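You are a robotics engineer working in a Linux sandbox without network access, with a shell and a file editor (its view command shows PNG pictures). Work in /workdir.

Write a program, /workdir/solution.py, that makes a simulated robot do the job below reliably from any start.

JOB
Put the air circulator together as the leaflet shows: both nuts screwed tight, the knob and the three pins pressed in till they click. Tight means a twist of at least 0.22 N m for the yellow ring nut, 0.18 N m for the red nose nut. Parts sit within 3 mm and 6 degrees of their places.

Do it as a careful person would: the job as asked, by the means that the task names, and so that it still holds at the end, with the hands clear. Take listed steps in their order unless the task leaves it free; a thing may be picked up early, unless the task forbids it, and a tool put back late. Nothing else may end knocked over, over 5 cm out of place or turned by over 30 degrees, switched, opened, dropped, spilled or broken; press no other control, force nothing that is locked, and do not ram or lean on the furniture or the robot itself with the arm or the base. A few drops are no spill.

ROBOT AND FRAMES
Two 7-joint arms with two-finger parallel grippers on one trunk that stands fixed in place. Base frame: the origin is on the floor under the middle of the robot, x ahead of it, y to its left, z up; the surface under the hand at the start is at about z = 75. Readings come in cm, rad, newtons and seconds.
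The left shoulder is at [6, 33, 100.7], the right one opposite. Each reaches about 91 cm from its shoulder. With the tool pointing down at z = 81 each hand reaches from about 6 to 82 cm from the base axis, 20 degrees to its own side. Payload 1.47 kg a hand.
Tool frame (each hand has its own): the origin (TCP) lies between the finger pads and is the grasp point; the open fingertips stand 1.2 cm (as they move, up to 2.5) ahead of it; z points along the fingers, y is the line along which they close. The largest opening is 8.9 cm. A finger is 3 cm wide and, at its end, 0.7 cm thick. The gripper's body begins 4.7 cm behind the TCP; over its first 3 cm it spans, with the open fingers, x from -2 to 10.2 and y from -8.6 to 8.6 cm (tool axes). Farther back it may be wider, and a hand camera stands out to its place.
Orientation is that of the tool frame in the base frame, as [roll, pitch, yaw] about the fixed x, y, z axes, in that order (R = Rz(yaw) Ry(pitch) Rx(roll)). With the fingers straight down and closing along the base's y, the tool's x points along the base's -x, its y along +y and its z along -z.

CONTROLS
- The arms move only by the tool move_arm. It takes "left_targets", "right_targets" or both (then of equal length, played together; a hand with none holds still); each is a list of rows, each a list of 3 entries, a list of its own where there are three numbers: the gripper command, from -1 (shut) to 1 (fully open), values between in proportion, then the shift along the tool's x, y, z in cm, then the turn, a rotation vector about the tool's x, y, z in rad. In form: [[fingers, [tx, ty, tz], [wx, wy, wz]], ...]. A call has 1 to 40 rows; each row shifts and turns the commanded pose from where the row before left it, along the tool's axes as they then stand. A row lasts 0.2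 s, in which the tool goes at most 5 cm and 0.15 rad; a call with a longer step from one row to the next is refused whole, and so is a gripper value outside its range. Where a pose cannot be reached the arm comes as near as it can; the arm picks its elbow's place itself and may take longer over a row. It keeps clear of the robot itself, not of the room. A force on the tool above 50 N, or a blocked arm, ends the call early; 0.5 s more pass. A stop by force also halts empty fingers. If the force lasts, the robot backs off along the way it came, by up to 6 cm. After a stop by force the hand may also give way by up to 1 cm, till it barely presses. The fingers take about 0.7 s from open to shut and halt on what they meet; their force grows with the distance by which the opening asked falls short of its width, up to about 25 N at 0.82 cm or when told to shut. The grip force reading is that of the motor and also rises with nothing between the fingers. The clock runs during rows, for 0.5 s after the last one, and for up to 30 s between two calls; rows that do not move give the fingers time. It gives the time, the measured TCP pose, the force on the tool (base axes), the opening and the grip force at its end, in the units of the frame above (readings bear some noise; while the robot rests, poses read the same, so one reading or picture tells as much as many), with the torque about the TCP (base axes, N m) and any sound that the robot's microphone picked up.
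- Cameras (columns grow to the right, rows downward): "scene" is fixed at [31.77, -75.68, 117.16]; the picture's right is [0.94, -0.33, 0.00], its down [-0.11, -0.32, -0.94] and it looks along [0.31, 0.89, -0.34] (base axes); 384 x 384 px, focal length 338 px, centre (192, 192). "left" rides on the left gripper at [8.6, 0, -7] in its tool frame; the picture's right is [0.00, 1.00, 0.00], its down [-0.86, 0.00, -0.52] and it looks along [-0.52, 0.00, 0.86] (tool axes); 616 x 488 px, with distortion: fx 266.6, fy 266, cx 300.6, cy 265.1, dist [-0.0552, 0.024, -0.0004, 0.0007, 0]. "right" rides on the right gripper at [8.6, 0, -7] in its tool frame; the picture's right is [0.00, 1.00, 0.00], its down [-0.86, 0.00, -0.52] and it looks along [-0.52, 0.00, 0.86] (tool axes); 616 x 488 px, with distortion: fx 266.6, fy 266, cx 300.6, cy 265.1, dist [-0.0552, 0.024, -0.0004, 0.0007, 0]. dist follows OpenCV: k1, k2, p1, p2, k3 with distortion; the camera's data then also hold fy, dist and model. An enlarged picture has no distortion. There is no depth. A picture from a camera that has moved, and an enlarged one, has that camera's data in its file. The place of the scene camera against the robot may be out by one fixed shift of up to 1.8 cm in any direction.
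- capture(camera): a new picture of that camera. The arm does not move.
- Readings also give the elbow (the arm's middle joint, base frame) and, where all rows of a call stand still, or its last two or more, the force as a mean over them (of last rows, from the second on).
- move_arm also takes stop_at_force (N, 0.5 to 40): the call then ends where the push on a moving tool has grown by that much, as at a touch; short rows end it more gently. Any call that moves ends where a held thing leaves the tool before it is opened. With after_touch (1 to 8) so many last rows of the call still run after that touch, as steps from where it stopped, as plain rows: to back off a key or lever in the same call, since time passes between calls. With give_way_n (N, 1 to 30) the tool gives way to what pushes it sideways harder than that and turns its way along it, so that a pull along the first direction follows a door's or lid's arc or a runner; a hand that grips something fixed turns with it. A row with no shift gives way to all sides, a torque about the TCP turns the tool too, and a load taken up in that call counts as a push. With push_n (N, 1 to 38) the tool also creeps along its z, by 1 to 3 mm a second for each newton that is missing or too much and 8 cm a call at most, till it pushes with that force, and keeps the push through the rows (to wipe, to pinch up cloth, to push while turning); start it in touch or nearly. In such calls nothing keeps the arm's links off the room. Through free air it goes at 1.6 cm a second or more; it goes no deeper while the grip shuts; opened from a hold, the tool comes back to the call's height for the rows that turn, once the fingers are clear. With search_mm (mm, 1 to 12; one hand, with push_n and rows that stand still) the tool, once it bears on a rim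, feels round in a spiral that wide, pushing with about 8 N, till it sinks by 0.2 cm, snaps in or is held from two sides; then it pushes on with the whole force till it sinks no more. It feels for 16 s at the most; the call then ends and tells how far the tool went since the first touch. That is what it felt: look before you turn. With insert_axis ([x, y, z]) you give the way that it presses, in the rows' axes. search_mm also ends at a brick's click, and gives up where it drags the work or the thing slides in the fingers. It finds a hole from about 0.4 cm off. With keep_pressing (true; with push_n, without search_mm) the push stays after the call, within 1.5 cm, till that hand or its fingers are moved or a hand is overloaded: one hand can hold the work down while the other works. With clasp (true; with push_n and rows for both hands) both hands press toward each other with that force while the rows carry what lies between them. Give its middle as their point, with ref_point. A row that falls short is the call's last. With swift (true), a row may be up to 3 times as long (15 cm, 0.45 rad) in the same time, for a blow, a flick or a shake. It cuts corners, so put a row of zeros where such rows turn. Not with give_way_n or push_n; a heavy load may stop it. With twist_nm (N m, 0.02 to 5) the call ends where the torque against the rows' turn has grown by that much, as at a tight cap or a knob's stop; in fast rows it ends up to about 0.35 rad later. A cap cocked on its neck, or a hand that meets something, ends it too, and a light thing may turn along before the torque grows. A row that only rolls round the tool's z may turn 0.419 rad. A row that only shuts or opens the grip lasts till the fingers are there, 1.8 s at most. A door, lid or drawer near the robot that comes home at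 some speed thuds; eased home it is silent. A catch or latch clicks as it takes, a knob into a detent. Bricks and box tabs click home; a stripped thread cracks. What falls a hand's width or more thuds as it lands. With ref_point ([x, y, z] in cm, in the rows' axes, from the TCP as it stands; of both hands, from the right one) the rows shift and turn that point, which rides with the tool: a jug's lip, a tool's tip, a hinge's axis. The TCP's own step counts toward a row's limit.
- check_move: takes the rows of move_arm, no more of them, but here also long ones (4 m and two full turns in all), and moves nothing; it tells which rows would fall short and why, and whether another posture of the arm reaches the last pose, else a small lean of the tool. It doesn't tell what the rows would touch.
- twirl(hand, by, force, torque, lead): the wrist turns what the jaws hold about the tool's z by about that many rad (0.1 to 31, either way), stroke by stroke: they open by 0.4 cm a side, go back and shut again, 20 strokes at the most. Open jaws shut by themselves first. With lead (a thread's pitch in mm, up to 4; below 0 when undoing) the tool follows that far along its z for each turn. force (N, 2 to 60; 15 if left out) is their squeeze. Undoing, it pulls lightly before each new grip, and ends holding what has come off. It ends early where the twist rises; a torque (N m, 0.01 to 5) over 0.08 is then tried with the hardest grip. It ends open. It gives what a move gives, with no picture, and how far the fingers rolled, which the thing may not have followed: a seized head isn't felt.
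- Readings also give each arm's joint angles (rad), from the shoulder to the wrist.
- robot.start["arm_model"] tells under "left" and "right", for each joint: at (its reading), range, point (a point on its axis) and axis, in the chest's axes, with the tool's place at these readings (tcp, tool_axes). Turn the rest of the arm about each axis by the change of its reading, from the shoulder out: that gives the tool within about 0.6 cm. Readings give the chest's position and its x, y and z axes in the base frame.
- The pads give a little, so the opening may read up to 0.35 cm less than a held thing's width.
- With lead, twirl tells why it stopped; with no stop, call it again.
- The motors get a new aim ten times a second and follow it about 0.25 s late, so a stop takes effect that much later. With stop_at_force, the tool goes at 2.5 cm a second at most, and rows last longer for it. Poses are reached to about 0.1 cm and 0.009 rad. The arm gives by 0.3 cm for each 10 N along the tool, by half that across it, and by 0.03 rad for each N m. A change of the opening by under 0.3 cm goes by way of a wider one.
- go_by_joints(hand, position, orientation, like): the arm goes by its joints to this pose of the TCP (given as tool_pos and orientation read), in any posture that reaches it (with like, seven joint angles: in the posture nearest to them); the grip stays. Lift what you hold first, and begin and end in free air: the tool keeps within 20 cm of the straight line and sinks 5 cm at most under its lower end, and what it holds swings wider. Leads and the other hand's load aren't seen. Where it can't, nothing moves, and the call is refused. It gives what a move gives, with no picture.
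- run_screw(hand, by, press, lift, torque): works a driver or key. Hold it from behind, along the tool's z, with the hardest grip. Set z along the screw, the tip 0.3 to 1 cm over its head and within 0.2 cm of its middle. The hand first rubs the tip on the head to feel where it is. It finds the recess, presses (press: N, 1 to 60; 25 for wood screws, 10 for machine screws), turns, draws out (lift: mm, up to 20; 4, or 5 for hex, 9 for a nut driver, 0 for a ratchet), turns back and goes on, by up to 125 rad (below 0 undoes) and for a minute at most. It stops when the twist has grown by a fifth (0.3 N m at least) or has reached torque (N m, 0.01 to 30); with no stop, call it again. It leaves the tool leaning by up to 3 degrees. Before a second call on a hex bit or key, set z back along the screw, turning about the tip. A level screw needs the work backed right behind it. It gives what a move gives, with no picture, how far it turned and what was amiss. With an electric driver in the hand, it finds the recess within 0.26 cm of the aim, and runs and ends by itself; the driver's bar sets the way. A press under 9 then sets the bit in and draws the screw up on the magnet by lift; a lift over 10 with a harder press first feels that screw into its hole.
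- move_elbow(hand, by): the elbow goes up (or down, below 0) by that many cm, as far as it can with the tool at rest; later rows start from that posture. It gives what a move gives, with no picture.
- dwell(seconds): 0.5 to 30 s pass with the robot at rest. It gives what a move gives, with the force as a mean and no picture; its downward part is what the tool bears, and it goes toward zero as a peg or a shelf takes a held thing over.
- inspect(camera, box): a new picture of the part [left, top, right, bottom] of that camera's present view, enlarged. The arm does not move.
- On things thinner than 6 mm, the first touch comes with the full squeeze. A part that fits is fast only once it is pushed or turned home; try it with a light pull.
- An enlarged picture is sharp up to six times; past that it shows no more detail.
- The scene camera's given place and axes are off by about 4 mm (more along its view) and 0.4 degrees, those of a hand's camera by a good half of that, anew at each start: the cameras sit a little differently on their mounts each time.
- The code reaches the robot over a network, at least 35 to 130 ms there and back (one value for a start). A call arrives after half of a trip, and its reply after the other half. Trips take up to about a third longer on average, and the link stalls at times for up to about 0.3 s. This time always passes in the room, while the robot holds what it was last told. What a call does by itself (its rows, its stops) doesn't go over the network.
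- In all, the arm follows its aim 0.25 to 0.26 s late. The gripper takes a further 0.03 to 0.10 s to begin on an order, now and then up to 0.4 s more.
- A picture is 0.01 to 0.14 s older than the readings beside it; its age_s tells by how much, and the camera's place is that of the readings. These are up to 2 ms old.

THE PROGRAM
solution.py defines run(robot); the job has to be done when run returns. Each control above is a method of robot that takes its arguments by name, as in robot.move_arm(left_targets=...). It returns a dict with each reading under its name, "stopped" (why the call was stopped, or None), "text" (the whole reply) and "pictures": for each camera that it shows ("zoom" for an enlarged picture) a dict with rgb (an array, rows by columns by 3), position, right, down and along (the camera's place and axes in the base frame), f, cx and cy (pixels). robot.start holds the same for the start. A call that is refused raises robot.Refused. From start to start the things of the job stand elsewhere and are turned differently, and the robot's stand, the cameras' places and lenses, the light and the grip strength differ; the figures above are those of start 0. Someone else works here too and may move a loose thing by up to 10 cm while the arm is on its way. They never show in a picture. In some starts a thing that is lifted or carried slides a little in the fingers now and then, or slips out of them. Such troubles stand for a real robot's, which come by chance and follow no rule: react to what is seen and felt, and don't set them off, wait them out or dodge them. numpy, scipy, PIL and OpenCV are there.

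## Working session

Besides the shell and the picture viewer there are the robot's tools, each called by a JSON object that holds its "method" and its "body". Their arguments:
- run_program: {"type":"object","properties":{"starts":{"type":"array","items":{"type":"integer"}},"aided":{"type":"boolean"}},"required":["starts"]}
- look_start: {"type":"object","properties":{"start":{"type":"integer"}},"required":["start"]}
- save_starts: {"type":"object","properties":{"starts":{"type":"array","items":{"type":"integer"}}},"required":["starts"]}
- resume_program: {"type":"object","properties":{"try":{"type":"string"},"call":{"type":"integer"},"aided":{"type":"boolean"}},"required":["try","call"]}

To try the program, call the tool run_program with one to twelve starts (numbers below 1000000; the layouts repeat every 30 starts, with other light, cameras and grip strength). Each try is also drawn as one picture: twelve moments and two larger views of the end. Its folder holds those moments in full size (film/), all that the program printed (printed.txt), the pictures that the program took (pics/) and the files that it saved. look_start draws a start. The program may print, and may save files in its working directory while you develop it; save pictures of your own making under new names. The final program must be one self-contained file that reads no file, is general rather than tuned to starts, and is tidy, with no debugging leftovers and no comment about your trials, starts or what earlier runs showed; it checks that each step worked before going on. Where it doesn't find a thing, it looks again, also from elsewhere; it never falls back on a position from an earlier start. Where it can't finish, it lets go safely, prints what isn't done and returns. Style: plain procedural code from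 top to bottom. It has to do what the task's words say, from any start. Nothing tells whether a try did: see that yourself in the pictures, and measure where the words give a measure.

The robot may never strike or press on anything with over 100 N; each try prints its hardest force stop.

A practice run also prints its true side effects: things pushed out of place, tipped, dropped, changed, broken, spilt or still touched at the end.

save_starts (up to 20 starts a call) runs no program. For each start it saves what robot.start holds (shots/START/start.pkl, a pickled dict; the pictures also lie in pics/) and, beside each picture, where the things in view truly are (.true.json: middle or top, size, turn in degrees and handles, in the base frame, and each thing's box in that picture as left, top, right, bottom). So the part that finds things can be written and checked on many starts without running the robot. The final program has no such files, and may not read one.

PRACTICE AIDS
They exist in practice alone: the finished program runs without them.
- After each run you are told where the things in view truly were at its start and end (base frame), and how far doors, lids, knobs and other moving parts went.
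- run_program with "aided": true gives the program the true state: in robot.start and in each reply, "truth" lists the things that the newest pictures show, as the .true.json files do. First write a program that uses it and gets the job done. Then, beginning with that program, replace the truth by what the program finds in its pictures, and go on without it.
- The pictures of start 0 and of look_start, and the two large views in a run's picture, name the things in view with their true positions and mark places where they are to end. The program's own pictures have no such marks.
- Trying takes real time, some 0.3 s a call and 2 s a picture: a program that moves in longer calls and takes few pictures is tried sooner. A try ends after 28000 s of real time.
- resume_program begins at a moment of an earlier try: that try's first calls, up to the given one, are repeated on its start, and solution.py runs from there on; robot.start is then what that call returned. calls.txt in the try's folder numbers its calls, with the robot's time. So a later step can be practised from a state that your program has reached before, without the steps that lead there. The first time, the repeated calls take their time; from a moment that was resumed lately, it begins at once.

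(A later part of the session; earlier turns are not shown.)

```bash
cd /workdir && wc -l dev/main.py && sed -n 1,420p dev/main.py
```

```text
1216 dev/main.py
"""Puts the air circulator together in the order of its leaflet.

The hand cameras chart the table by colour; wire models fitted to the edges in close pictures then give each pose.
For every part a hand and a grip are chosen that suit both the place where it lies and its seat. The part is measured
again in the hand, fitted by touch, and looked at once it is let go.

Lengths are in cm. A pose is a pair (position, rotation matrix). A part has its origin in the middle of its foot and
its z along its axis; a guard has an ear on its x. The base has its origin under the shaft and its knob towards -x.
"""
import cv2
import numpy as np
from numpy.linalg import norm
from scipy.linalg import block_diag
from scipy.spatial.transform import Rotation

SIDES = {'left': 1, 'right': -1}
ZERO = np.zeros(3)
UP = np.array([0., 0., 1.])
UPRIGHT = np.eye(3)
FLIP = np.diag([1., -1., -1.])
BOARD_THICKNESS = 0.9
EARS = [10.07 * np.array([np.cos(a), np.sin(a), 0]) for a in np.radians([120, 0, -120])]
STEM = np.array([-12.17, 0, 0])

# size, height: bounding cylinder. width, band: thickness and heights of what the fingers take, rim: its distance from
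# the axis. floors: heights for the fingertips. seat: height of the foot over what carries it. entry, hover: heights
# over the seat of the first contact and of free air. push, searches: force (N) and search widths (mm) of the presses
# that help it home. thread, twist: way down and final twist (N m) of a nut.
PARTS = {
    'knob': dict(size=1.4, height=1.75, width=2.7, band=(0, 1.5), floors=(0.3, 0.6),
                 seat=2.0, entry=1.15, hover=2.8, push=24, searches=[4], snaps=True),
    'rear guard': dict(size=11.3, height=4.55, width=0.45, band=(3.2, 4.55), floors=(3.3,), rim=8.82,
                       seat=9.0, entry=1.6, hover=8.2, searches=[]),
    'ring nut': dict(size=2.3, height=1.4, width=4.45, band=(0, 1.35), floors=(0.2,),
                     seat=10.0, entry=0.6, hover=7.2, push=8, searches=[4], thread=0.7, twist=0.33),
    'impeller': dict(size=7.6, height=2.95, width=3.65, band=(1.5, 2.95), floors=(1.75,),
                     seat=11.2, entry=4.3, hover=6.0, push=8, searches=[0, 4]),
    'nose nut': dict(size=1.5, height=1.9, width=2.9, band=(0, 1.45), floors=(0.3, 0.6),
                     seat=14.9, entry=0.6, hover=2.3, push=8, searches=[4], thread=0.7, twist=0.3),
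    'front guard': dict(size=11.3, height=5.45, width=4.35, band=(3.9, 5.35), floors=(4.1,),
                        seat=4.2, entry=0.4, hover=2.5, push=8, searches=[4]),
    'pin': dict(size=0.8, height=2.6, width=1.58, band=(1.06, 2.45), floors=(0.2, 0.7, 1.25, 1.6),
                seat=-0.42, entry=1.15, hover=3.0, push=18, searches=[4], snaps=True),
}
STEPS = [(name, 0) for name in PARTS] + [('pin', 1), ('pin', 2)]
GUARDS = ('rear guard', 'front guard')

# What the hands must miss on the fan, as upright tubes: x, y, inner radius, outer radius, top.
TUBES = {
    'base': [(0, 0, 0, 10, 0.8), (0, 0, 0, 4.2, 9.4), (0, 0, 0, 1.2, 11.2), (0, 0, 0, 0.35, 15.5), (0, -5, 0, 2.2, 8),
             (0, 5, 0, 2.2, 8), (-11.7, 0, 0, 3.2, 2), (-13.6, -1.95, 0, 1.5, 2), (-13.6, 1.95, 0, 1.5, 2)],
    'knob': [(0, 0, 0, 1.4, 1.75)],
    'rear guard': [(0, 0, 6, 9.05, 4.55)] + [(x, y, 0, 1.2, 4.55) for x, y, _ in EARS],
    'ring nut': [(0, 0, 0, 2.3, 1.4)],
    'impeller': [(0, 0, 0, 7.6, 1.6), (0, 0, 0, 1.9, 3)],
    'nose nut': [(0, 0, 0, 1.5, 1.9)],
    'front guard': [(0, 0, 0, r, z) for r, z in ((9.05, 1.15), (8.8, 1.7), (8.4, 2.3), (7.8, 3), (7.1, 4), (2.2, 5.5))]
                   + [(x, y, 0, 1.15, 0.72) for x, y, _ in EARS],
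    'pin': [(0, 0, 0, 0.8, 2.6)],
}

# Tones (log red/green, log blue/green, brightness) relative to the green of the board.
COLOURS = {
    'green': [(0, 0, 0), (0, 0, -0.2)],
    'wood': [(0.44, -0.16, 0.02), (0.41, -0.14, 0.09), (0.47, -0.2, -0.15)],
    'rack': [(0.35, -0.16, 0.19)],
    'floor': [(0.27, 0.03, 0.15)],
    'pale': [(0.2, 0.14, 0.27), (0.2, 0.14, 0.1)],
    'black': [(0.2, 0.13, -0.12), (0.19, 0.12, -0.45)],
    'blue': [(-0.17, 0.41, 0.06), (0.05, 0.31, 0.19), (-0.17, 0.41, -0.2)],
    'red': [(0.94, 0, -0.15), (0.78, 0.08, 0.09), (0.58, 0.12, 0.2), (0.7, -0.02, 0)],
    'orange': [(0.72, -0.6, -0.1), (0.66, -0.43, 0.04), (0.58, -0.25, 0.13)],
    'yellow': [(0.4, -0.77, 0), (0.38, -0.52, 0.15), (0.32, -0.36, 0.24)],
}
CELL = 0.25
GRID = np.stack(np.meshgrid(np.arange(25, 110, CELL), np.arange(-80, 80, CELL), indexing='ij'), -1)
SCAN = np.linspace(-1, 1, 41)
SPINS = np.radians(np.arange(0, 360, 15))
AIM_ERROR = 0.08
LONGEST_STRETCH = 64.3
UPRIGHT_REACH = 68

# Poses of the left hand as x, y, z, azimuth, lean; the right hand mirrors them.
REST = (36, 42, 108, -0.6, 0.8)
REST_POSTURE = [-0.1, -1.05, -0.5, 2.65, 0.3, 1.0, -1.1]
SURVEY = [(50, 32, 105, 0, 0.56), (48, 8, 104, -0.1, 0.8)]
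SECOND_SURVEY = [(60, 24, 104, -1.05, 0.52), (52, 4, 104, 0.87, 0.44)]

world = {}


# ---------------------------------------------------------------- geometry

def unit(v):
    return v / (norm(v, axis=-1, keepdims=True) + 1e-9)


def turn(v):
    v = np.asarray(v, float)
    return Rotation.from_rotvec(v.reshape(-1, 3)).as_matrix().reshape(v.shape + (3,))


def yawed(angle):
    return turn(np.multiply.outer(angle, UP))


def rotvec(R):
    return Rotation.from_matrix(R).as_rotvec()


def wrap(angle):
    return (angle + np.pi) % (2 * np.pi) - np.pi


def tilt(R):
    return np.arccos(np.clip(R[2, 2], -1, 1))


def heading(R):
    return np.arctan2(R[1, 0], R[0, 0])


def leaning(azimuth, lean):
    """Tool orientation with the camera towards the azimuth and the fingers leaning that way from straight down."""
    return yawed(azimuth) @ turn(np.multiply.outer(lean, [0, -1, 0])) @ FLIP


def carry(pose, point):
    return pose[0] + (pose[1] @ np.asarray(point, float)[..., None])[..., 0]


def compose(a, b):
    return carry(a, b[0]), a[1] @ b[1]


def inverse(pose):
    return -pose[1].T @ pose[0], pose[1].T


def raised(pose, by):
    return pose[0] + by * UP, pose[1]


def cell(points):
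    index = np.round((np.asarray(points)[..., :2] - GRID[0, 0]) / CELL).astype(int)
    return tuple(np.clip(index[..., k], 0, GRID.shape[k] - 1) for k in (0, 1))


# ---------------------------------------------------------------- wire models: rows of a point and its tangent

def line(a, b, count):
    a, b = np.array(a, float), np.array(b, float)
    return np.c_[np.linspace(a, b, count), np.tile(unit(b - a), (count, 1))]


def circle(radius, z, count, x=0, y=0):
    a = np.arange(count) * 2 * np.pi / count
    return np.c_[x + radius * np.cos(a), y + radius * np.sin(a), 0 * a + z, -np.sin(a), np.cos(a), 0 * a]


def ear_circles(radius, z, count):
    return [circle(radius, z, count, x, y) for x, y, _ in EARS]


def lathe(*profile):
    return np.vstack([circle(radius, z, 48)[:, :3] for radius, z in profile])


FINGER = np.vstack([line([1.1, 4.44, 1.13], [-1.1, 4.45, 1.13], 14), line([-1.3, 4.37, 0.93], [-1.3, 4.36, -2.07], 14),
                    line([1.52, 4.69, 1.03], [1.52, 5.04, 1.03], 10), line([1.45, 5.2, 0.93], [1.45, 5.2, 0.23], 6),
                    line([1, 5.6, -0.07], [1, 5.64, -2.07], 14)])
TONGUE = np.array([(x, side * y, z) for side in (-1, 1) for x, y, z in (
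    (-14.8, 2.9, 0.1), (-14.55, 3.14, 0.1), (-9.5, 3.14, 0.1), (-14.8, 2.9, 1.7), (-14.55, 3.14, 1.7),
    (-9.5, 3.14, 1.7), (-14.55, 2.9, 1.95), (-9.5, 2.9, 1.95))])

# lines: edges seen from above. solids: convex bodies, the nearest first, with the number of points on each outline.
MODELS = {
    'fingers': dict(middle=0, lines=[FINGER * [1, 1, -1, 1, 1, -1], FINGER * [1, -1, -1, 1, -1, -1]]),
    'base': dict(middle=4, lines=[circle(4.1, 8.9, 40), circle(0.72, 11.2, 40)],
                 solids=[(TONGUE, 70), (lathe((9.98, 0.1), (9.98, 0.8)), 70)]),
    'knob': dict(middle=0.9, lines=[circle(1.2, 1.72, 30)], solids=[(lathe((1.35, 0), (1.35, 1.5), (1.2, 1.72)), 70)]),
    'rear guard': dict(middle=2, lines=[circle(9.02, 4.55, 80), circle(8.62, 4.55, 40), circle(1.44, 0.28, 30),
                                        circle(2.99, 0.28, 40), circle(4.21, 0.28, 30)]
                       + ear_circles(1.16, 4.54, 20) + ear_circles(0.33, 4.54, 12)),
    'ring nut': dict(middle=0.7, lines=[circle(1.43, 1.39, 40)], solids=[(lathe((2.27, -0.05), (2.27, 1.33)), 70)]),
    'impeller': dict(middle=3, lines=[circle(1.89, 2.92, 60), circle(0.4, 2.95, 30)]),
    'nose nut': dict(middle=1, lines=[circle(1.1, 1.88, 30)],
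                     solids=[(lathe((1.46, -0.05), (1.46, 1.4), (1.1, 1.88)), 70)]),
    'front guard': dict(middle=2, lines=[circle(7.03, 3.25, 30)] + ear_circles(1.12, 0.72, 20)
                        + ear_circles(0.44, 0.72, 12),
                        solids=[(lathe((2.19, 3.9), (2.19, 5.39)), 50), (lathe((9.02, 0.4), (9.02, 1.1)), 80)]),
    'pin': dict(middle=1.85, lines=[circle(0.7, 2.57, 20)],
                solids=[(lathe((0.78, 1.12), (0.78, 2.42), (0.7, 2.57)), 60),
                        (lathe((0.17, 0), (0.3, 0.4), (0.3, 1.05)), 30)]),
}


# ---------------------------------------------------------------- the robot and its shape

def call(control, **arguments):
    try:
        reply = getattr(world['robot'], control)(**arguments)
    except world['robot'].Refused as refusal:
        return {'stopped': f'refused: {refusal}'}
    if 'left_tool_pos' in reply:
        world['readings'] = reply
    world['clicks'] += 'heard: snap' in reply['text']
    return reply


def reading(hand, name):
    return np.array(world['readings'][f'{hand}_{name}'], float)


def tool(hand):
    return reading(hand, 'tool_pos'), Rotation.from_euler('xyz', reading(hand, 'orientation')).as_matrix()


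def station(hand, x, y, z, azimuth, lean):
    return np.array([x, y * SIDES[hand], z], float), leaning(azimuth * SIDES[hand], lean)


def bearing(hand, points):
    way = points - world['shoulders'][hand]
    return np.arctan2(way[..., 1], way[..., 0])


def span(hand, points):
    return norm(points[..., :2] - world['shoulders'][hand][:2], axis=-1)


def nearest_hand(point):
    return min(SIDES, key=lambda hand: span(hand, point))


def stretch(hand, pose):
    """Distance from the shoulder to the wrist joint."""
    z = pose[1][..., 2]
    way = pose[0] - 24.7 * z - world['shoulders'][hand]
    return np.hypot((way * z).sum(-1), norm(np.cross(way, z), axis=-1) - 7.6)


def swing_and_roll(hand, pose):
    """Splits an orientation into the swing of the fingers from straight down and the roll from the arm's bearing."""
    z = pose[1][..., 2]
    swing = unit(np.cross(z, UP)) * np.arccos(np.clip(-z[..., 2:], -1, 1))
    plumb = turn(-swing) @ pose[1]
    return swing, wrap(np.arctan2(plumb[..., 1, 0], plumb[..., 0, 0]) - bearing(hand, pose[0]))


def fingertip(width):
    """How far the fingertips stand ahead of the TCP at this opening."""
    return np.sqrt(5.5 ** 2 - (width / 2 - 0.9) ** 2) - 2.974


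def knuckle(width):
    return np.array([0, 5.2 + 0.36 * width, 1.9 * fingertip(width) - 9])


def gripper(width):
    """Balls (x, y, z, radius) in the tool frame that cover the hand, its camera and the wrist."""
    half, end = width / 2, fingertip(width)
    side = [(x, half + y, end - back, 0) for x in np.linspace(-1.5, 1.5, 5)
            for y, back in ((0, 0), (0.7, 0), (0, 1), (1.2, 1.2), (1.2, 3))]
    side += [(*point, 1.3) for point in np.linspace([0, half + 1.2, end - 4], knuckle(width) - [0, 0.7, 0], 3)]
    side += [(0.4, 3, -7.3, 2.9), (0, 2, -12, 4.1)]
    middle = [(0.4, 0, -7.3, 2.9), (-4, 0, -9, 2.3), (-4, 0, -11, 2.3), (9.2, 0, -8.2, 2.8), (6, 0, -11, 2.2),
              (0, 0, -17, 5), (0, 0, -25, 6.5)]
    return np.vstack([side, np.array(side) * [1, -1, 1, 1], middle])


def arm(hand, poses, balls):
    """Middles and radii of the balls at each of the poses, with two more for the forearm."""
    p, R = poses
    wrist = p - 24.7 * R[..., 2]
    forearm = wrist[..., None, :] + unit(world['shoulders'][hand] - wrist)[..., None, :] * [[8], [18]]
    middles = p[..., None, :] + balls[:, :3] @ np.swapaxes(R, -1, -2)
    return np.concatenate([middles, forearm], -2).astype(np.float32), np.r_[balls[:, 3], 6.5, 6].astype(np.float32)


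# ---------------------------------------------------------------- what stands in the way

def fan_tubes(base):
    for name, pose in [('base', (ZERO, UPRIGHT))] + world['fitted']:
        for x, y, inner, outer, top in TUBES[name]:
            x, y, top = carry(compose(base, pose), (x, y, top))
            yield x, y, inner, outer, top


def obstacles(points):
    """Yields for each obstacle its level distance from the points and the height of its top."""
    tubes = [(p[0], p[1], 0, PARTS[name]['size'], p[2] + PARTS[name]['height']) for name, p in world['loose']]
    for x, y, inner, outer, top in np.float32(tubes + list(fan_tubes(world['base']))):
        r = np.hypot(points[..., 0] - x, points[..., 1] - y)
        yield np.maximum(np.maximum(inner - r, r - outer), 0), top
    cells = cell(points)
    for distance, height in world['areas']:
        yield distance[cells], world['level'] + height


def awkwardness(hand, poses, balls, lift=0):
    """A cost for each tool pose; infinite where the arm would touch something or can't reach it, also when lifted."""
    longest = np.maximum(stretch(hand, poses), stretch(hand, raised(poses, lift)))
    roll = abs(swing_and_roll(hand, poses)[1])
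    resting = station(next(other for other in SIDES if other != hand), *REST)[0]
    apart = np.minimum(*[norm(poses[0] - back * poses[1][..., 2] - resting, axis=-1) for back in (5, 22)])
    possible = (longest < LONGEST_STRETCH) & (stretch(hand, poses) > 24) & (roll < 2.5) & (apart > 20)
    cost = np.where(possible, 0.015 * np.maximum(longest - 57, 0) ** 2 + 0.08 * roll ** 2, np.inf)
    points, radii = arm(hand, (poses[0][possible], poses[1][possible]), balls)
    for distance, top in obstacles(points):
        gap = (np.hypot(distance, np.maximum(points[..., 2] - top, 0)) - radii).min(-1)
        cost[possible] += np.where(gap > 0.08, 1.2 * np.exp(-abs(gap) / 0.6), np.inf)
    return cost


def headroom(hand, poses, balls):
    """How far each pose has to be raised to pass over everything with room to spare."""
    points, radii = arm(hand, poses, balls)
    bottoms = points[..., 2] - radii
    lift = (world['level'] + 6.5 - bottoms).max(-1)
    for distance, top in obstacles(points):
        lift = np.maximum(lift, np.where(distance < radii + 2, top + 2 - bottoms, -99).max(-1))
    return lift


# ---------------------------------------------------------------- moving

def play(hand, steps, **options):
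    rows = [[world['fingers'][hand], np.asarray(shift).tolist(), np.asarray(spin).tolist()] for shift, spin in steps]
    return call('move_arm', **{hand + '_targets': rows}, **options)


def set_fingers(hand, width):
    world['fingers'][hand] = float(np.clip(width / 8.9 * 2 - 1, -1, 1))


def work_fingers(hand, width):
    set_fingers(hand, width)
    play(hand, [(ZERO, ZERO)])


def holds(hand, width):
    return max(width - 0.45, 0.2) < reading(hand, 'grip_width') < width + 0.45


def glide(hand, poses, step=4., **options):
    """Moves the tool in straight lines through the poses; tells whether nothing stopped it."""
    p, R = tool(hand)
    steps = []
    for q, Q in poses:
        spin = rotvec(R.T @ Q)
        count = int(max(norm(q - p) / step, norm(spin) / 0.145)) + 1
        for _ in range(count):
            steps.append((R.T @ (q - p) / count, spin / count))
            R = R @ turn(spin / count)
        p = q
    return not any(play(hand, steps[first:first + 40], **options)['stopped'] for first in range(0, len(steps), 40))


def feel(hand, shift, force):
    """Moves slowly by the shift; tells whether the tool got there without meeting that force."""
    p, R = tool(hand)
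    return glide(hand, [(p + shift, R)], step=0.4, stop_at_force=force)


def settle(hand, goal, point=ZERO, within=0.05):
    """Corrects the tool until this point of its frame is where the goal wants it."""
    for _ in range(7):
        miss = carry(goal, point) - carry(tool(hand), point)
        if norm(miss[:2]) < within and abs(miss[2]) < 0.12 and norm(rotvec(goal[1].T @ tool(hand)[1])) < 0.012:
            return True
        if not glide(hand, [goal], step=0.5, stop_at_force=5):
            return False
    return norm(carry(goal, point) - carry(tool(hand), point)) < 0.3


def route(hand, goal, balls):
    """Poses from here to the goal: straight up, over everything in the way, and straight down."""
    here = tool(hand)
    (swing, roll), (last_swing, last_roll) = swing_and_roll(hand, here), swing_and_roll(hand, goal)
    wrist = SIDES[hand] * reading(hand, 'joint angles')[6]
    roll = wrist + wrap(roll - wrist)
    turning = abs(last_roll - roll) + norm(last_swing - swing)
    if norm(goal[0][:2] - here[0][:2]) < 0.6 and turning < 0.06:
        return [goal]
    share = np.linspace(0, 1, int(max(norm(goal[0] - here[0]) / 3, turning / 0.12)) + 2)
    p = here[0] + np.outer(share, goal[0] - here[0])
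    R = turn(swing + np.outer(share, last_swing - swing)) @ leaning(
        bearing(hand, p) + roll + share * (last_roll - roll), 0)
    for _ in range(3):
        excess = np.maximum(stretch(hand, (p, R)) - LONGEST_STRETCH, 0)[1:-1, None]
        p[1:-1, :2] += excess * unit(world['shoulders'][hand][:2] - p[1:-1, :2])
        needed = p[:, 2] + np.maximum(headroom(hand, (p, R), balls), 0)
        p[:, 2] = (needed - 1.5 * np.maximum(abs(np.subtract.outer(range(len(p)), range(len(p)))) - 1, 0)).max(1)
        p[[0, -1], 2] = needed[[0, -1]]
    return list(zip(p, R)) + [goal]


def travel(hand, goal, load=()):
    """Takes the hand, with the balls of its load, through free air to the goal; tells whether it arrived."""
    balls = np.vstack([gripper(max(reading(hand, 'grip_width'), 4.45 * (world['fingers'][hand] + 1))), *load])
    for attempt in range(4):
        if attempt == 2 and glide(hand, route(hand, station(hand, *REST), balls)):
            take_rest_posture(hand)
        if not glide(hand, route(hand, goal, balls)):
            return False
        if norm(tool(hand)[0] - goal[0]) < 0.6 and norm(rotvec(goal[1].T @ tool(hand)[1])) < 0.05:
            return True
    return False


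def take_rest_posture(hand):
    p, R = station(hand, *REST)
    call('go_by_joints', hand=hand, position=p.tolist(), orientation=Rotation.from_matrix(R).as_euler('xyz').tolist(),
         like=REST_POSTURE)


def park(*hands):
    for hand in hands:
        rest = station(hand, *REST)
```

```bash
cd /workdir && sed -n 420,860p dev/main.py
```

```text
        rest = station(hand, *REST)
        if norm(tool(hand)[0] - rest[0]) > 1:
            travel(hand, rest)
        if abs(reading(hand, 'joint angles')[0] - REST_POSTURE[0]) > 0.45:
            take_rest_posture(hand)
        if reading(hand, 'grip_width') < 8.5:
            work_fingers(hand, 8.9)


def make_way(hand):
    park(*[other for other in SIDES if other != hand])


# ---------------------------------------------------------------- pictures

def tones(rgb):
    logs = np.log(rgb.astype(np.float32) + 8)
    return np.stack([logs[..., 0] - logs[..., 1], logs[..., 2] - logs[..., 1], 0.4 * logs.mean(-1)], -1)


def sample(image, pixels):
    pixels = pixels.astype(np.float32)
    return cv2.remap(image, pixels[..., 0], pixels[..., 1], cv2.INTER_LINEAR, borderMode=cv2.BORDER_REPLICATE)


def project(view, points):
    rays = (points - view['eye']) @ view['axes'].T @ view['lens'].T
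    return rays[..., :2] / np.maximum(rays[..., 2:], 0.1)


def cover(mask, view, points):
    cv2.fillConvexPoly(mask, cv2.convexHull(np.round(project(view, points)).astype(np.int32)), 1)


def make_view(hand, picture):
    """A picture without distortion, with its camera and a mask of what the hand hides."""
    lens = np.array([[picture['f'], 0, picture['cx'] - 0.5],
                     [0, picture.get('fy', picture['f']), picture['cy'] - 0.5], [0, 0, 1]])
    rgb = cv2.undistort(picture['rgb'], lens, np.array(picture['dist'])) if 'dist' in picture else picture['rgb']
    pose = tool(hand)
    view = dict(hand=hand, tool=pose, rgb=rgb, tones=tones(rgb), lens=lens, hidden=np.zeros(rgb.shape[:2], np.uint8),
                eye=picture['position'] + pose[1] @ world['mount error'][hand],
                axes=Rotation.from_matrix([picture['right'], picture['down'], picture['along']]).as_matrix())
    width = reading(hand, 'grip_width')
    half, end = width / 2, fingertip(width)
    far = 1.5 if world['fingers'][hand] == -1 else -1.6
    finger = np.array([(x, y, z) for x, y in ((1.6, half), (far, half), (1.6, half + 1.4), (-1.6, half + 1.4))
                       for z in (end + 0.1, end - 4)] + [knuckle(width) + [1, 0.5, 0.5]])
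    body = [(x, y, -4.7) for x in (-2, 3.6) for y in (-7, 7)]
    for points in (finger, finger * [1, -1, 1], body):
        cover(view['hidden'], view, carry(pose, points))
    return view


def wide_view(hand):
    return make_view(hand, call('capture', camera=hand)['pictures'][hand])


def close_view(hand, point, radius):
    """An enlarged picture of the ball of this radius around the point."""
    camera = world['cameras'][hand]
    local = carry(inverse(tool(hand)), point)
    half = radius * camera['lens'][0, 0] / ((local - camera['eye']) @ camera['axes'][2]) * np.array([1.26, 1])
    size = np.array(camera['size'])
    half = np.clip(half, size / 12, size / 2)
    middle = np.clip(project(camera, local), half, size - half)
    box = np.round(np.r_[middle - half, middle + half]).astype(int).tolist()
    return make_view(hand, call('inspect', camera=hand, box=box)['pictures']['zoom'])


def look_from_two_sides(point, distance, *balls):
    """For each ball (middle, radius), enlarged pictures from two directions that meet at the point."""
    hand = nearest_hand(point)
    camera = world['cameras'][hand]
    sight = unit(camera['axes'][2] - 0.15 * camera['axes'][1])
    azimuth, lean = np.mgrid[-1.25:1.3:0.25, 0:1.1:0.15].reshape(2, -1)
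    R = leaning(bearing(hand, point) + azimuth, lean)
    p = point - R @ (camera['eye'] + distance * sight)
    ray = [(*camera['eye'] + (distance - short) * sight, 0) for short in (10, 14)]
    sights = R @ sight
    cost = awkwardness(hand, (p, R), np.vstack([gripper(8.9) + [0, 0, 0, 1], ray]))
    cost += 4 * np.maximum(np.arccos(-sights[:, 2]) - 0.4, 0)
    pairs = np.add.outer(cost, cost) + 6 * abs(np.arccos(np.clip(sights @ sights.T, -1, 1)) - 0.65)
    pairs += 0.3 * world['chance'].random(pairs.shape)
    views = [[] for _ in balls]
    if np.isfinite(pairs.min()):
        make_way(hand)
        set_fingers(hand, 8.9)
        for k in np.unravel_index(pairs.argmin(), pairs.shape):
            if travel(hand, (p[k], R[k])):
                for found, ball in zip(views, balls):
                    found.append(close_view(hand, *ball))
    return views


# ---------------------------------------------------------------- fitting a model to the edges in pictures

def silhouette(points, view, count):
    pixels = project(view, points)
    hull = cv2.convexHull(pixels.astype(np.float32), returnPoints=False)[:, 0]
    hull = np.r_[hull, hull[0]]
    way = np.r_[0, np.cumsum(norm(np.diff(pixels[hull], axis=0), axis=1))]
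    before, at, after = (np.stack([np.interp((np.arange(count) / count + ahead) % 1 * way[-1], way, points[hull, k])
                                   for k in range(3)], 1) for ahead in (-0.01, 0, 0.01))
    return np.c_[at, unit(after - before)]


def outline(model, pose, view):
    """The model's edges that this view should show."""
    edges = [np.zeros((0, 6))]
    if (view['eye'] - pose[0]) @ pose[1][:, 2] > model['middle'] + 1:
        edges += [np.c_[carry(pose, lines[:, :3]), lines[:, 3:] @ pose[1].T] for lines in model['lines']]
    behind = np.zeros_like(view['hidden'])
    for points, count in model.get('solids', []):
        rim = silhouette(carry(pose, points), view, count)
        edges.append(rim[sample(behind, project(view, rim[None, :, :3]))[0] == 0])
        cover(behind, view, rim[:, :3])
    edges = np.vstack(edges)
    pixels = project(view, edges[:, :3])
    inside = (pixels > 3).all(1) & (pixels < np.array(behind.shape[::-1]) - 4).all(1)
    return edges[inside][view['hidden'][tuple(pixels[inside].astype(int).T[::-1])] == 0]


def scan_edges(view, edges, pivot, reach):
    """Scans across each edge. Gives how a change of pose moves the edge, and the strength and place of what is met."""
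    if len(edges) == 0:
        return np.zeros((0, 8)), np.zeros((0, len(SCAN))), np.zeros((0, len(SCAN)))
    points = edges[:, :3]
    pixels = project(view, points)
    tangent = unit(project(view, points + 0.01 * edges[:, 3:]) - pixels)
    normal = tangent[:, ::-1] * [1, -1]
    length = max(5, reach * view['lens'][0, 0] / np.median((points - view['eye']) @ view['axes'][2]))
    moves = list(np.eye(3)) + [np.cross(axis, points - pivot) for axis in np.eye(3)] + list(view['axes'][:2])
    slopes = np.stack([((project(view, points + move / 1000) - pixels) * normal).sum(1) for move in moves], 1)
    blur = max(0.7, length / 25)
    image = cv2.GaussianBlur(view['tones'], (0, 0), blur)
    at = pixels[:, None] + length * SCAN[:, None] * normal[:, None]
    a, b, c, d = (sample(image, at + max(1.2, blur) * (i * normal + j * tangent)[:, None])
                  for j in (-1.5, 1.5) for i in (-1, 1))
    across, along = norm(b + d - a - c, axis=2) / 2, norm(c + d - a - b, axis=2) / 3
    before, after = np.roll(across, 1, 1), np.roll(across, -1, 1)
    peak = (across > before) & (across >= after) & (abs(SCAN) < 1)
    sharp = np.maximum(across - 1.5 * along, 0)
    place = SCAN + 0.025 * (after - before) / np.maximum(2 * across - before - after, 1e-6) * peak
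    return slopes * 1000 / length, peak * sharp ** 2 / (sharp ** 2 + 0.035 ** 2), place


def best_step(slopes, strength, gone):
    """Searches at random for the change of pose that lays the most edges on lines in the pictures."""
    chance = np.random.default_rng(0)
    ridges = (strength[:, None] * np.exp(-(np.subtract.outer(SCAN, SCAN) / 0.11) ** 2)).max(2)
    step, width = 0 * gone, np.minimum(1, 0.35 / (np.sqrt((slopes ** 2).mean(0)) + 1e-6))
    for _ in range(4):
        tries = step + width * chance.normal(size=(1200, len(step)))
        hits = ridges[np.arange(len(slopes)), np.clip(np.round(20 * (tries @ slopes.T + 1)).astype(int), 0, 40)]
        best = tries[np.argsort(0.5 * ((gone + tries) ** 2).sum(1) - 60 * hits.mean(1))[:15]]
        step, width = best[:4].mean(0), 0.7 * best.std(0) + 0.2 * width
    return step


def fit(name, pose, views, spread, reach):
    """Refines a pose, coarse to fine, and gives it with the share of edges that were found.

    spread tells how far the pose may be off along and about its own axes, reach how far an edge may be off.
    Where there are several views, they also tell how far the camera's aim is off.
    """
    model = MODELS[name]
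    p, R = pose
    basis = block_diag(R, R, np.eye(2)) * np.r_[spread, [AIM_ERROR * (len(views) > 1)] * 2]
    gone = np.zeros(8)
    for reach in [r for r in reach / 1.8 ** np.arange(8) if r > 0.1] + [0.1, 0.1]:
        pivot = p + model['middle'] * R[:, 2]
        aimed = [dict(view, eye=view['eye'] - basis[6:] @ gone @ view['axes'][:2]) for view in views]
        scans = [scan_edges(view, outline(model, (p, R), view), pivot, reach) for view in aimed]
        if sum(len(scan[0]) for scan in scans) < 12:
            return pose, 0.
        slopes, strength, place = (np.vstack(column) for column in zip(*scans))
        slopes = slopes @ basis
        step = best_step(slopes, strength, gone) if reach > 0.1 else 0 * gone
        for soft in (0.2, 0.15, 0.15):
            votes = strength * np.exp(-((place - (slopes @ step)[:, None]) / soft) ** 2 / 2)
            weighted = slopes.T * votes.max(1) * 40 / len(slopes) / soft ** 2
            step = np.linalg.solve(weighted @ slopes + np.eye(8),
                                   weighted @ place[np.arange(len(slopes)), votes.argmax(1)] - gone)
        gone += step
        R = turn(basis[3:6] @ step) @ R
        p = pivot + basis[:3] @ step - model['middle'] * R[:, 2]
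    return (p, R), float((strength * np.exp(-(place / 0.35) ** 2)).max(1).mean())


def best_fit(name, middle, rotations, views, spread, reach):
    starts = [(middle - MODELS[name]['middle'] * R[:, 2], R) for R in rotations]
    return max((fit(name, start, views, spread, reach) for start in starts), key=lambda result: result[1])


def calibrate(hand, views):
    """Finds where the camera really sits from the open fingers, which are the same in all the views."""
    first = views[0]
    p, R = first['tool']
    camera = dict(eye=R.T @ (first['eye'] - p), axes=first['axes'] @ R, lens=first['lens'],
                  size=first['hidden'].shape[::-1])
    fingers = dict(camera, tones=tones(np.percentile([view['rgb'] for view in views], 75, axis=0)),
                   hidden=np.zeros_like(first['hidden']))
    (shift, _), score = fit('fingers', (ZERO, FLIP), [fingers], [0.3, 0.3, 0.4, 0, 0, 0], 0.9)
    error = -shift if score > 0.5 else ZERO
    for view in views:
        view['eye'] = view['eye'] + view['tool'][1] @ error
    world['mount error'][hand] = error
    world['cameras'][hand] = dict(camera, eye=camera['eye'] + error)
    seen = np.vstack([view['tones'][:290:4, ::4].reshape(-1, 3) for view in views])
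    greenish = seen[(seen[:, 0] < -0.14) & (seen[:, 1] < 0.05) & (seen[:, 2] > 1.55)]
    world['green'][hand] = np.median(greenish if len(greenish) else seen, 0)


# ---------------------------------------------------------------- charting the table by colour

def paint(view):
    """The index of the colour of each pixel."""
    if 'paint' not in view:
        seen = cv2.GaussianBlur(view['tones'], (0, 0), 0.7) - world['green'][view['hand']]
        misses = [np.min([((seen - np.float32(shade)) ** 2).sum(-1) for shade in shades], 0)
                  for shades in COLOURS.values()]
        view['paint'] = np.where(view['hidden'], 255, np.argmin(misses, 0)).astype(np.uint8)
    return view['paint']


def chart(views, height):
    """For each colour, the share of the views that show it at each cell of a level plane over the board."""
    counts = np.zeros((len(COLOURS),) + GRID.shape[:2], np.float32)
    for view in views:
        pixels = project(view, np.insert(GRID, 2, world['level'] + height, axis=2)).astype(np.float32)
        colours = cv2.remap(paint(view), pixels[..., 0], pixels[..., 1], cv2.INTER_NEAREST, borderValue=255)
        counts += colours == np.arange(len(COLOURS))[:, None, None]
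    return dict(zip(COLOURS, counts / np.maximum(counts.sum(0), 1)))


def disc(outer, inner=-1):
    cells = int(outer / CELL) + 1
    r = CELL * np.hypot(*np.mgrid[-cells:cells + 1, -cells:cells + 1])
    return ((r <= outer) & (r > inner)).astype(np.uint8)


def around(layer, outer, inner=-1):
    return cv2.filter2D(layer, -1, disc(outer, inner) / disc(outer, inner).sum())


def opened(mask, radius):
    return cv2.morphologyEx(mask.astype(np.uint8), cv2.MORPH_OPEN, disc(radius))


def closed(mask, radius):
    return cv2.morphologyEx(mask.astype(np.uint8), cv2.MORPH_CLOSE, disc(radius))


def distance_from(mask):
    return CELL * cv2.distanceTransform((mask == 0).astype(np.uint8), cv2.DIST_L2, cv2.DIST_MASK_PRECISE)


def largest_rectangle(mask):
    """The rectangle around the largest patch of the mask."""
    count, labels, sizes, _ = cv2.connectedComponentsWithStats(mask)
    filled = np.zeros_like(mask)
    if count > 1:
        patch = cv2.findNonZero((labels == 1 + sizes[1:, 4].argmax()).astype(np.uint8))
        cv2.fillConvexPoly(filled, np.round(cv2.boxPoints(cv2.minAreaRect(patch))).astype(np.int32), 1)
    return filled


def peaks(score, apart, count):
    """Up to that many points on the board where the score is highest, with their scores."""
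    score, found = score.copy(), []
    while len(found) < count and score.max() > 0.15:
        near = norm(GRID - GRID[np.unravel_index(score.argmax(), score.shape)], axis=2) < apart
        weights = np.maximum(score - 0.8 * score.max(), 0) * near
        found.append((np.r_[np.tensordot(weights, GRID, 2) / weights.sum(), world['level']], score.max()))
        score[near] = 0
    return found


def chart_room(views):
    """Finds the board, the pin rack on it and the tall things beside it; tells whether there is a board."""
    colours = chart(views, 0)
    mat = largest_rectangle(opened(colours['green'] > 0.3, 0.8))
    if not mat.any():
        return False
    off_mat = distance_from(mat)
    table = GRID[..., 0] > GRID[mat > 0][:, 0].min() - 1.5
    tall = distance_from(closed(opened((colours['pale'] > 0.6) & (off_mat > 2) & table, 1.6), 8))
    colours = chart(views, 1.2)
    wooden = (colours['rack'] + colours['wood'] + colours['floor'] > 0.55) & (distance_from(1 - mat) > 0.5)
    rack = opened(closed(opened(wooden, 0.3), 0.6), 1)
    world['mat'] = mat
    world['zone'] = (off_mat < 16) & table & (tall > 2.5)
    world['areas'] = [(0 * off_mat, -BOARD_THICKNESS), (np.maximum(off_mat - 1.3, 0), 0),
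                      (distance_from(rack), 1.2), (np.maximum(tall - 0.7, 0), 22)]
    return True


def chart_base(views):
    """A rough pose of the base from its black foot and the tongue that carries the knob, or None."""
    black = chart(views, 0.7)['black']
    for point, _ in peaks((around(black, 9.5, 4) - around(black, 12, 10.5)) * world['zone'], 15, 1):
        yaws = np.radians(np.arange(-180, 180, 3))
        tongue = around(chart(views, 1.8)['black'], 2.6)[cell(point + yawed(yaws) @ STEM)]
        return point, yawed(yaws[np.argmax(tongue + 0.15 * np.cos(yaws))])
    return None


def chart_parts(views):
    """Notes where the parts that are still to be fitted seem to lie, and gives all such places, likeliest first."""
    for view in views:
        for x, y, _, outer, top in fan_tubes(world['base']):
            cover(view['hidden'], view, lathe((outer + 0.3, top - 1.5), (outer + 0.3, top + 0.3)) + [x, y, 0])
        view.pop('paint', None)
    low, mid, high = (chart(views, height) for height in (0.7, 1.6, 4.8))
    scores = {
        'impeller': 1.5 * around(mid['blue'], 7),
        'rear guard': (around(high['pale'], 9.1, 8.4) + around(low['pale'], 3, 1.5)) / 2 - around(high['pale'], 12, 10),
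        'front guard': (around(low['black'], 9.1, 8.2) - around(low['black'], 11, 9.6)
                        + around(high['pale'] + high['black'] / 2, 2) - around(high['pale'], 4.5, 3)) / 2,
        'ring nut': around(low['yellow'], 2.3, 1.4) - around(low['yellow'], 4.5, 3.2),
        'nose nut': around(mid['red'], 1.3) - around(mid['red'], 3.5, 2.6),
        'knob': np.maximum(*[around(at['pale'] + at['black'] / 2, 1.3) - 2.5 * around(at['pale'] + at['black'], 3.3, 2.4)
                             for at in (low, mid)]),
        'pin': around(mid['orange'], 0.75) - around(mid['orange'] + mid['red'] + mid['yellow'], 2.2, 1.6),
    }
    free = world['zone'] & (norm(GRID - world['base'][0][:2], axis=2) > 7)
    world['loose'], places = [], {}
    for name, score in scores.items():
        wanted = [step[0] for step in world['to do']].count(name)
        if wanted:
            doubt = sum(norm(GRID - p[:2], axis=2) < PARTS[other]['size'] + 1 for other, p in world['loose'])
            places[name] = peaks(score * free / (1 + 2 * doubt), 2 * PARTS[name]['size'] + 0.3, wanted + 2)
            world['loose'] += [(name, point) for point, _ in places[name][:wanted]]
    return places


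def survey(stations):
    """Wide pictures of each hand from its resting place and from these stations."""
    park(*SIDES)
    views = []
    for hand in SIDES:
        for place in stations:
            glide(hand, [station(hand, *place)])
            views.append(wide_view(hand))
        if stations:
            glide(hand, [station(hand, *REST)])
        views.append(wide_view(hand))
    return views


# ---------------------------------------------------------------- finding the fan and the parts

def fitted(name):
    return next((compose(world['base'], pose) for other, pose in world['fitted'] if other == name), None)


def view_fan(bare, *balls):
    """Pictures of the whole fan, and of each of the balls."""
    point, radius = ((-3.5, 0, 7), 14) if bare else ((0, 0, 13), 12.5)
    point = carry(world['base'], point)
    return look_from_two_sides(point, 2 * radius - 2, (point, radius), *balls)


def track_fan(views):
    """Measures where the fan now stands, by its base or its uppermost guard; tells whether it was found."""
    base = world['base']
    guard = next((name for name in GUARDS[::-1] if fitted(name)), None)
    if guard:
        pose, score = fit(guard, fitted(guard), views, [0.5, 0.5, 0.05, 0.003, 0.003, 0.05], 1.2)
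        p, R = compose(pose, compose(inverse(fitted(guard)), base))
    else:
        (p, R), score = best_fit('base', carry(base, 4 * UP), base[1] @ yawed([-0.08, 0, 0.08]), views,
                                 [0.6, 0.6, 0.3, 0, 0, 0.06], 1.4)
    if score < 0.42:
        return False
    if not world['fitted'] and abs(p[2] - world['level']) > 0.4:
        world['level'] = p[2]
    world['base'] = np.r_[p[:2], world['level']], yawed(heading(R))
    return True


def look_at_fan(*balls):
    """Finds the fan where it was, or else anew; gives pictures of it and of the balls, or None."""
    for attempt in range(3):
        if attempt == 2:
            world['base'] = chart_base(survey(SECOND_SURVEY)) or world['base']
        views = view_fan(not fitted('rear guard'), *balls)
        if track_fan(views[0]):
            return views
    return None


def levelled(name, pose):
    """Stands a pose squarely on the board or the table where it is that close; else spins it so its y is level."""
    p, R = pose
    for level in (world['level'], world['level'] - BOARD_THICKNESS):
        if abs(p[2] - level) < 0.35 and tilt(R) < 0.1:
            return np.r_[p[:2], level], yawed(heading(R))
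    return pose if name in GUARDS else (p, yawed(np.arctan2(R[1, 2], R[0, 2])) @ turn([0, tilt(R), 0]))


def measure_part(name, point):
    """The pose of the part that lies about here, upright or not, and how well it fits the pictures."""
    size, middle = PARTS[name]['size'], point + MODELS[name]['middle'] * UP
    views, = look_from_two_sides(middle, 19 + 0.9 * size, (middle, max(size, 1.5) + 2))
    if name in GUARDS:
        return best_fit(name, middle, yawed(np.radians(np.arange(-60, 60, 10))), views,
                        [0.6, 0.6, 0.4, 0.04, 0.04, 0.07], 1.4)
    spread = [0.6, 0.6, 0.6, 0.15, 0.15, 0]
    pose, score = best_fit(name, middle, [UPRIGHT], views, spread, 1.4)
    if score < 0.55 or tilt(pose[1]) > 0.1:
        leans = [0.4] if name == 'impeller' else [0.4, np.pi / 2]
        rotations = [yawed(a) @ turn([0, lean, 0]) for lean in leans for a in SPINS[::4 if lean < 1 else 2]]
        other, other_score = best_fit(name, middle - 0.7 * UP, rotations, views, spread, 1.4)
        if other_score > score:
            return other, other_score
    return pose, score


def find_part(name, near, attempt):
    """The pose of a loose part of this kind, or None. Of several, one on the side of the given point comes first."""
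    for stations in ([], SURVEY + SECOND_SURVEY):
        places = chart_parts(survey(stations))[name]
        likely = [point for point, score in places[:len(world['to do'])] if score > 0.55 * places[0][1]]
        likely = sorted(likely, key=lambda point: span(nearest_hand(near), point)) if name == 'pin' else likely[:1]
        likely = likely[attempt // 3:] + likely[:attempt // 3]
        for point in likely + [point for point, _ in places[len(likely):]][:1]:
            pose, score = measure_part(name, point)
            if score > 0.45:
                world['loose'] = [(other, p) for other, p in world['loose']
                                  if other != name or name == 'pin' and norm((p - point)[:2]) > 1.5]
                return levelled(name, pose)
    return None


def seat_of(name, ear):
    """The pose in which the part is let go; a nut is then screwed further down."""
    height = PARTS[name]['seat']
    rear, front = fitted('rear guard'), fitted('front guard')
    if name == 'pin':
```

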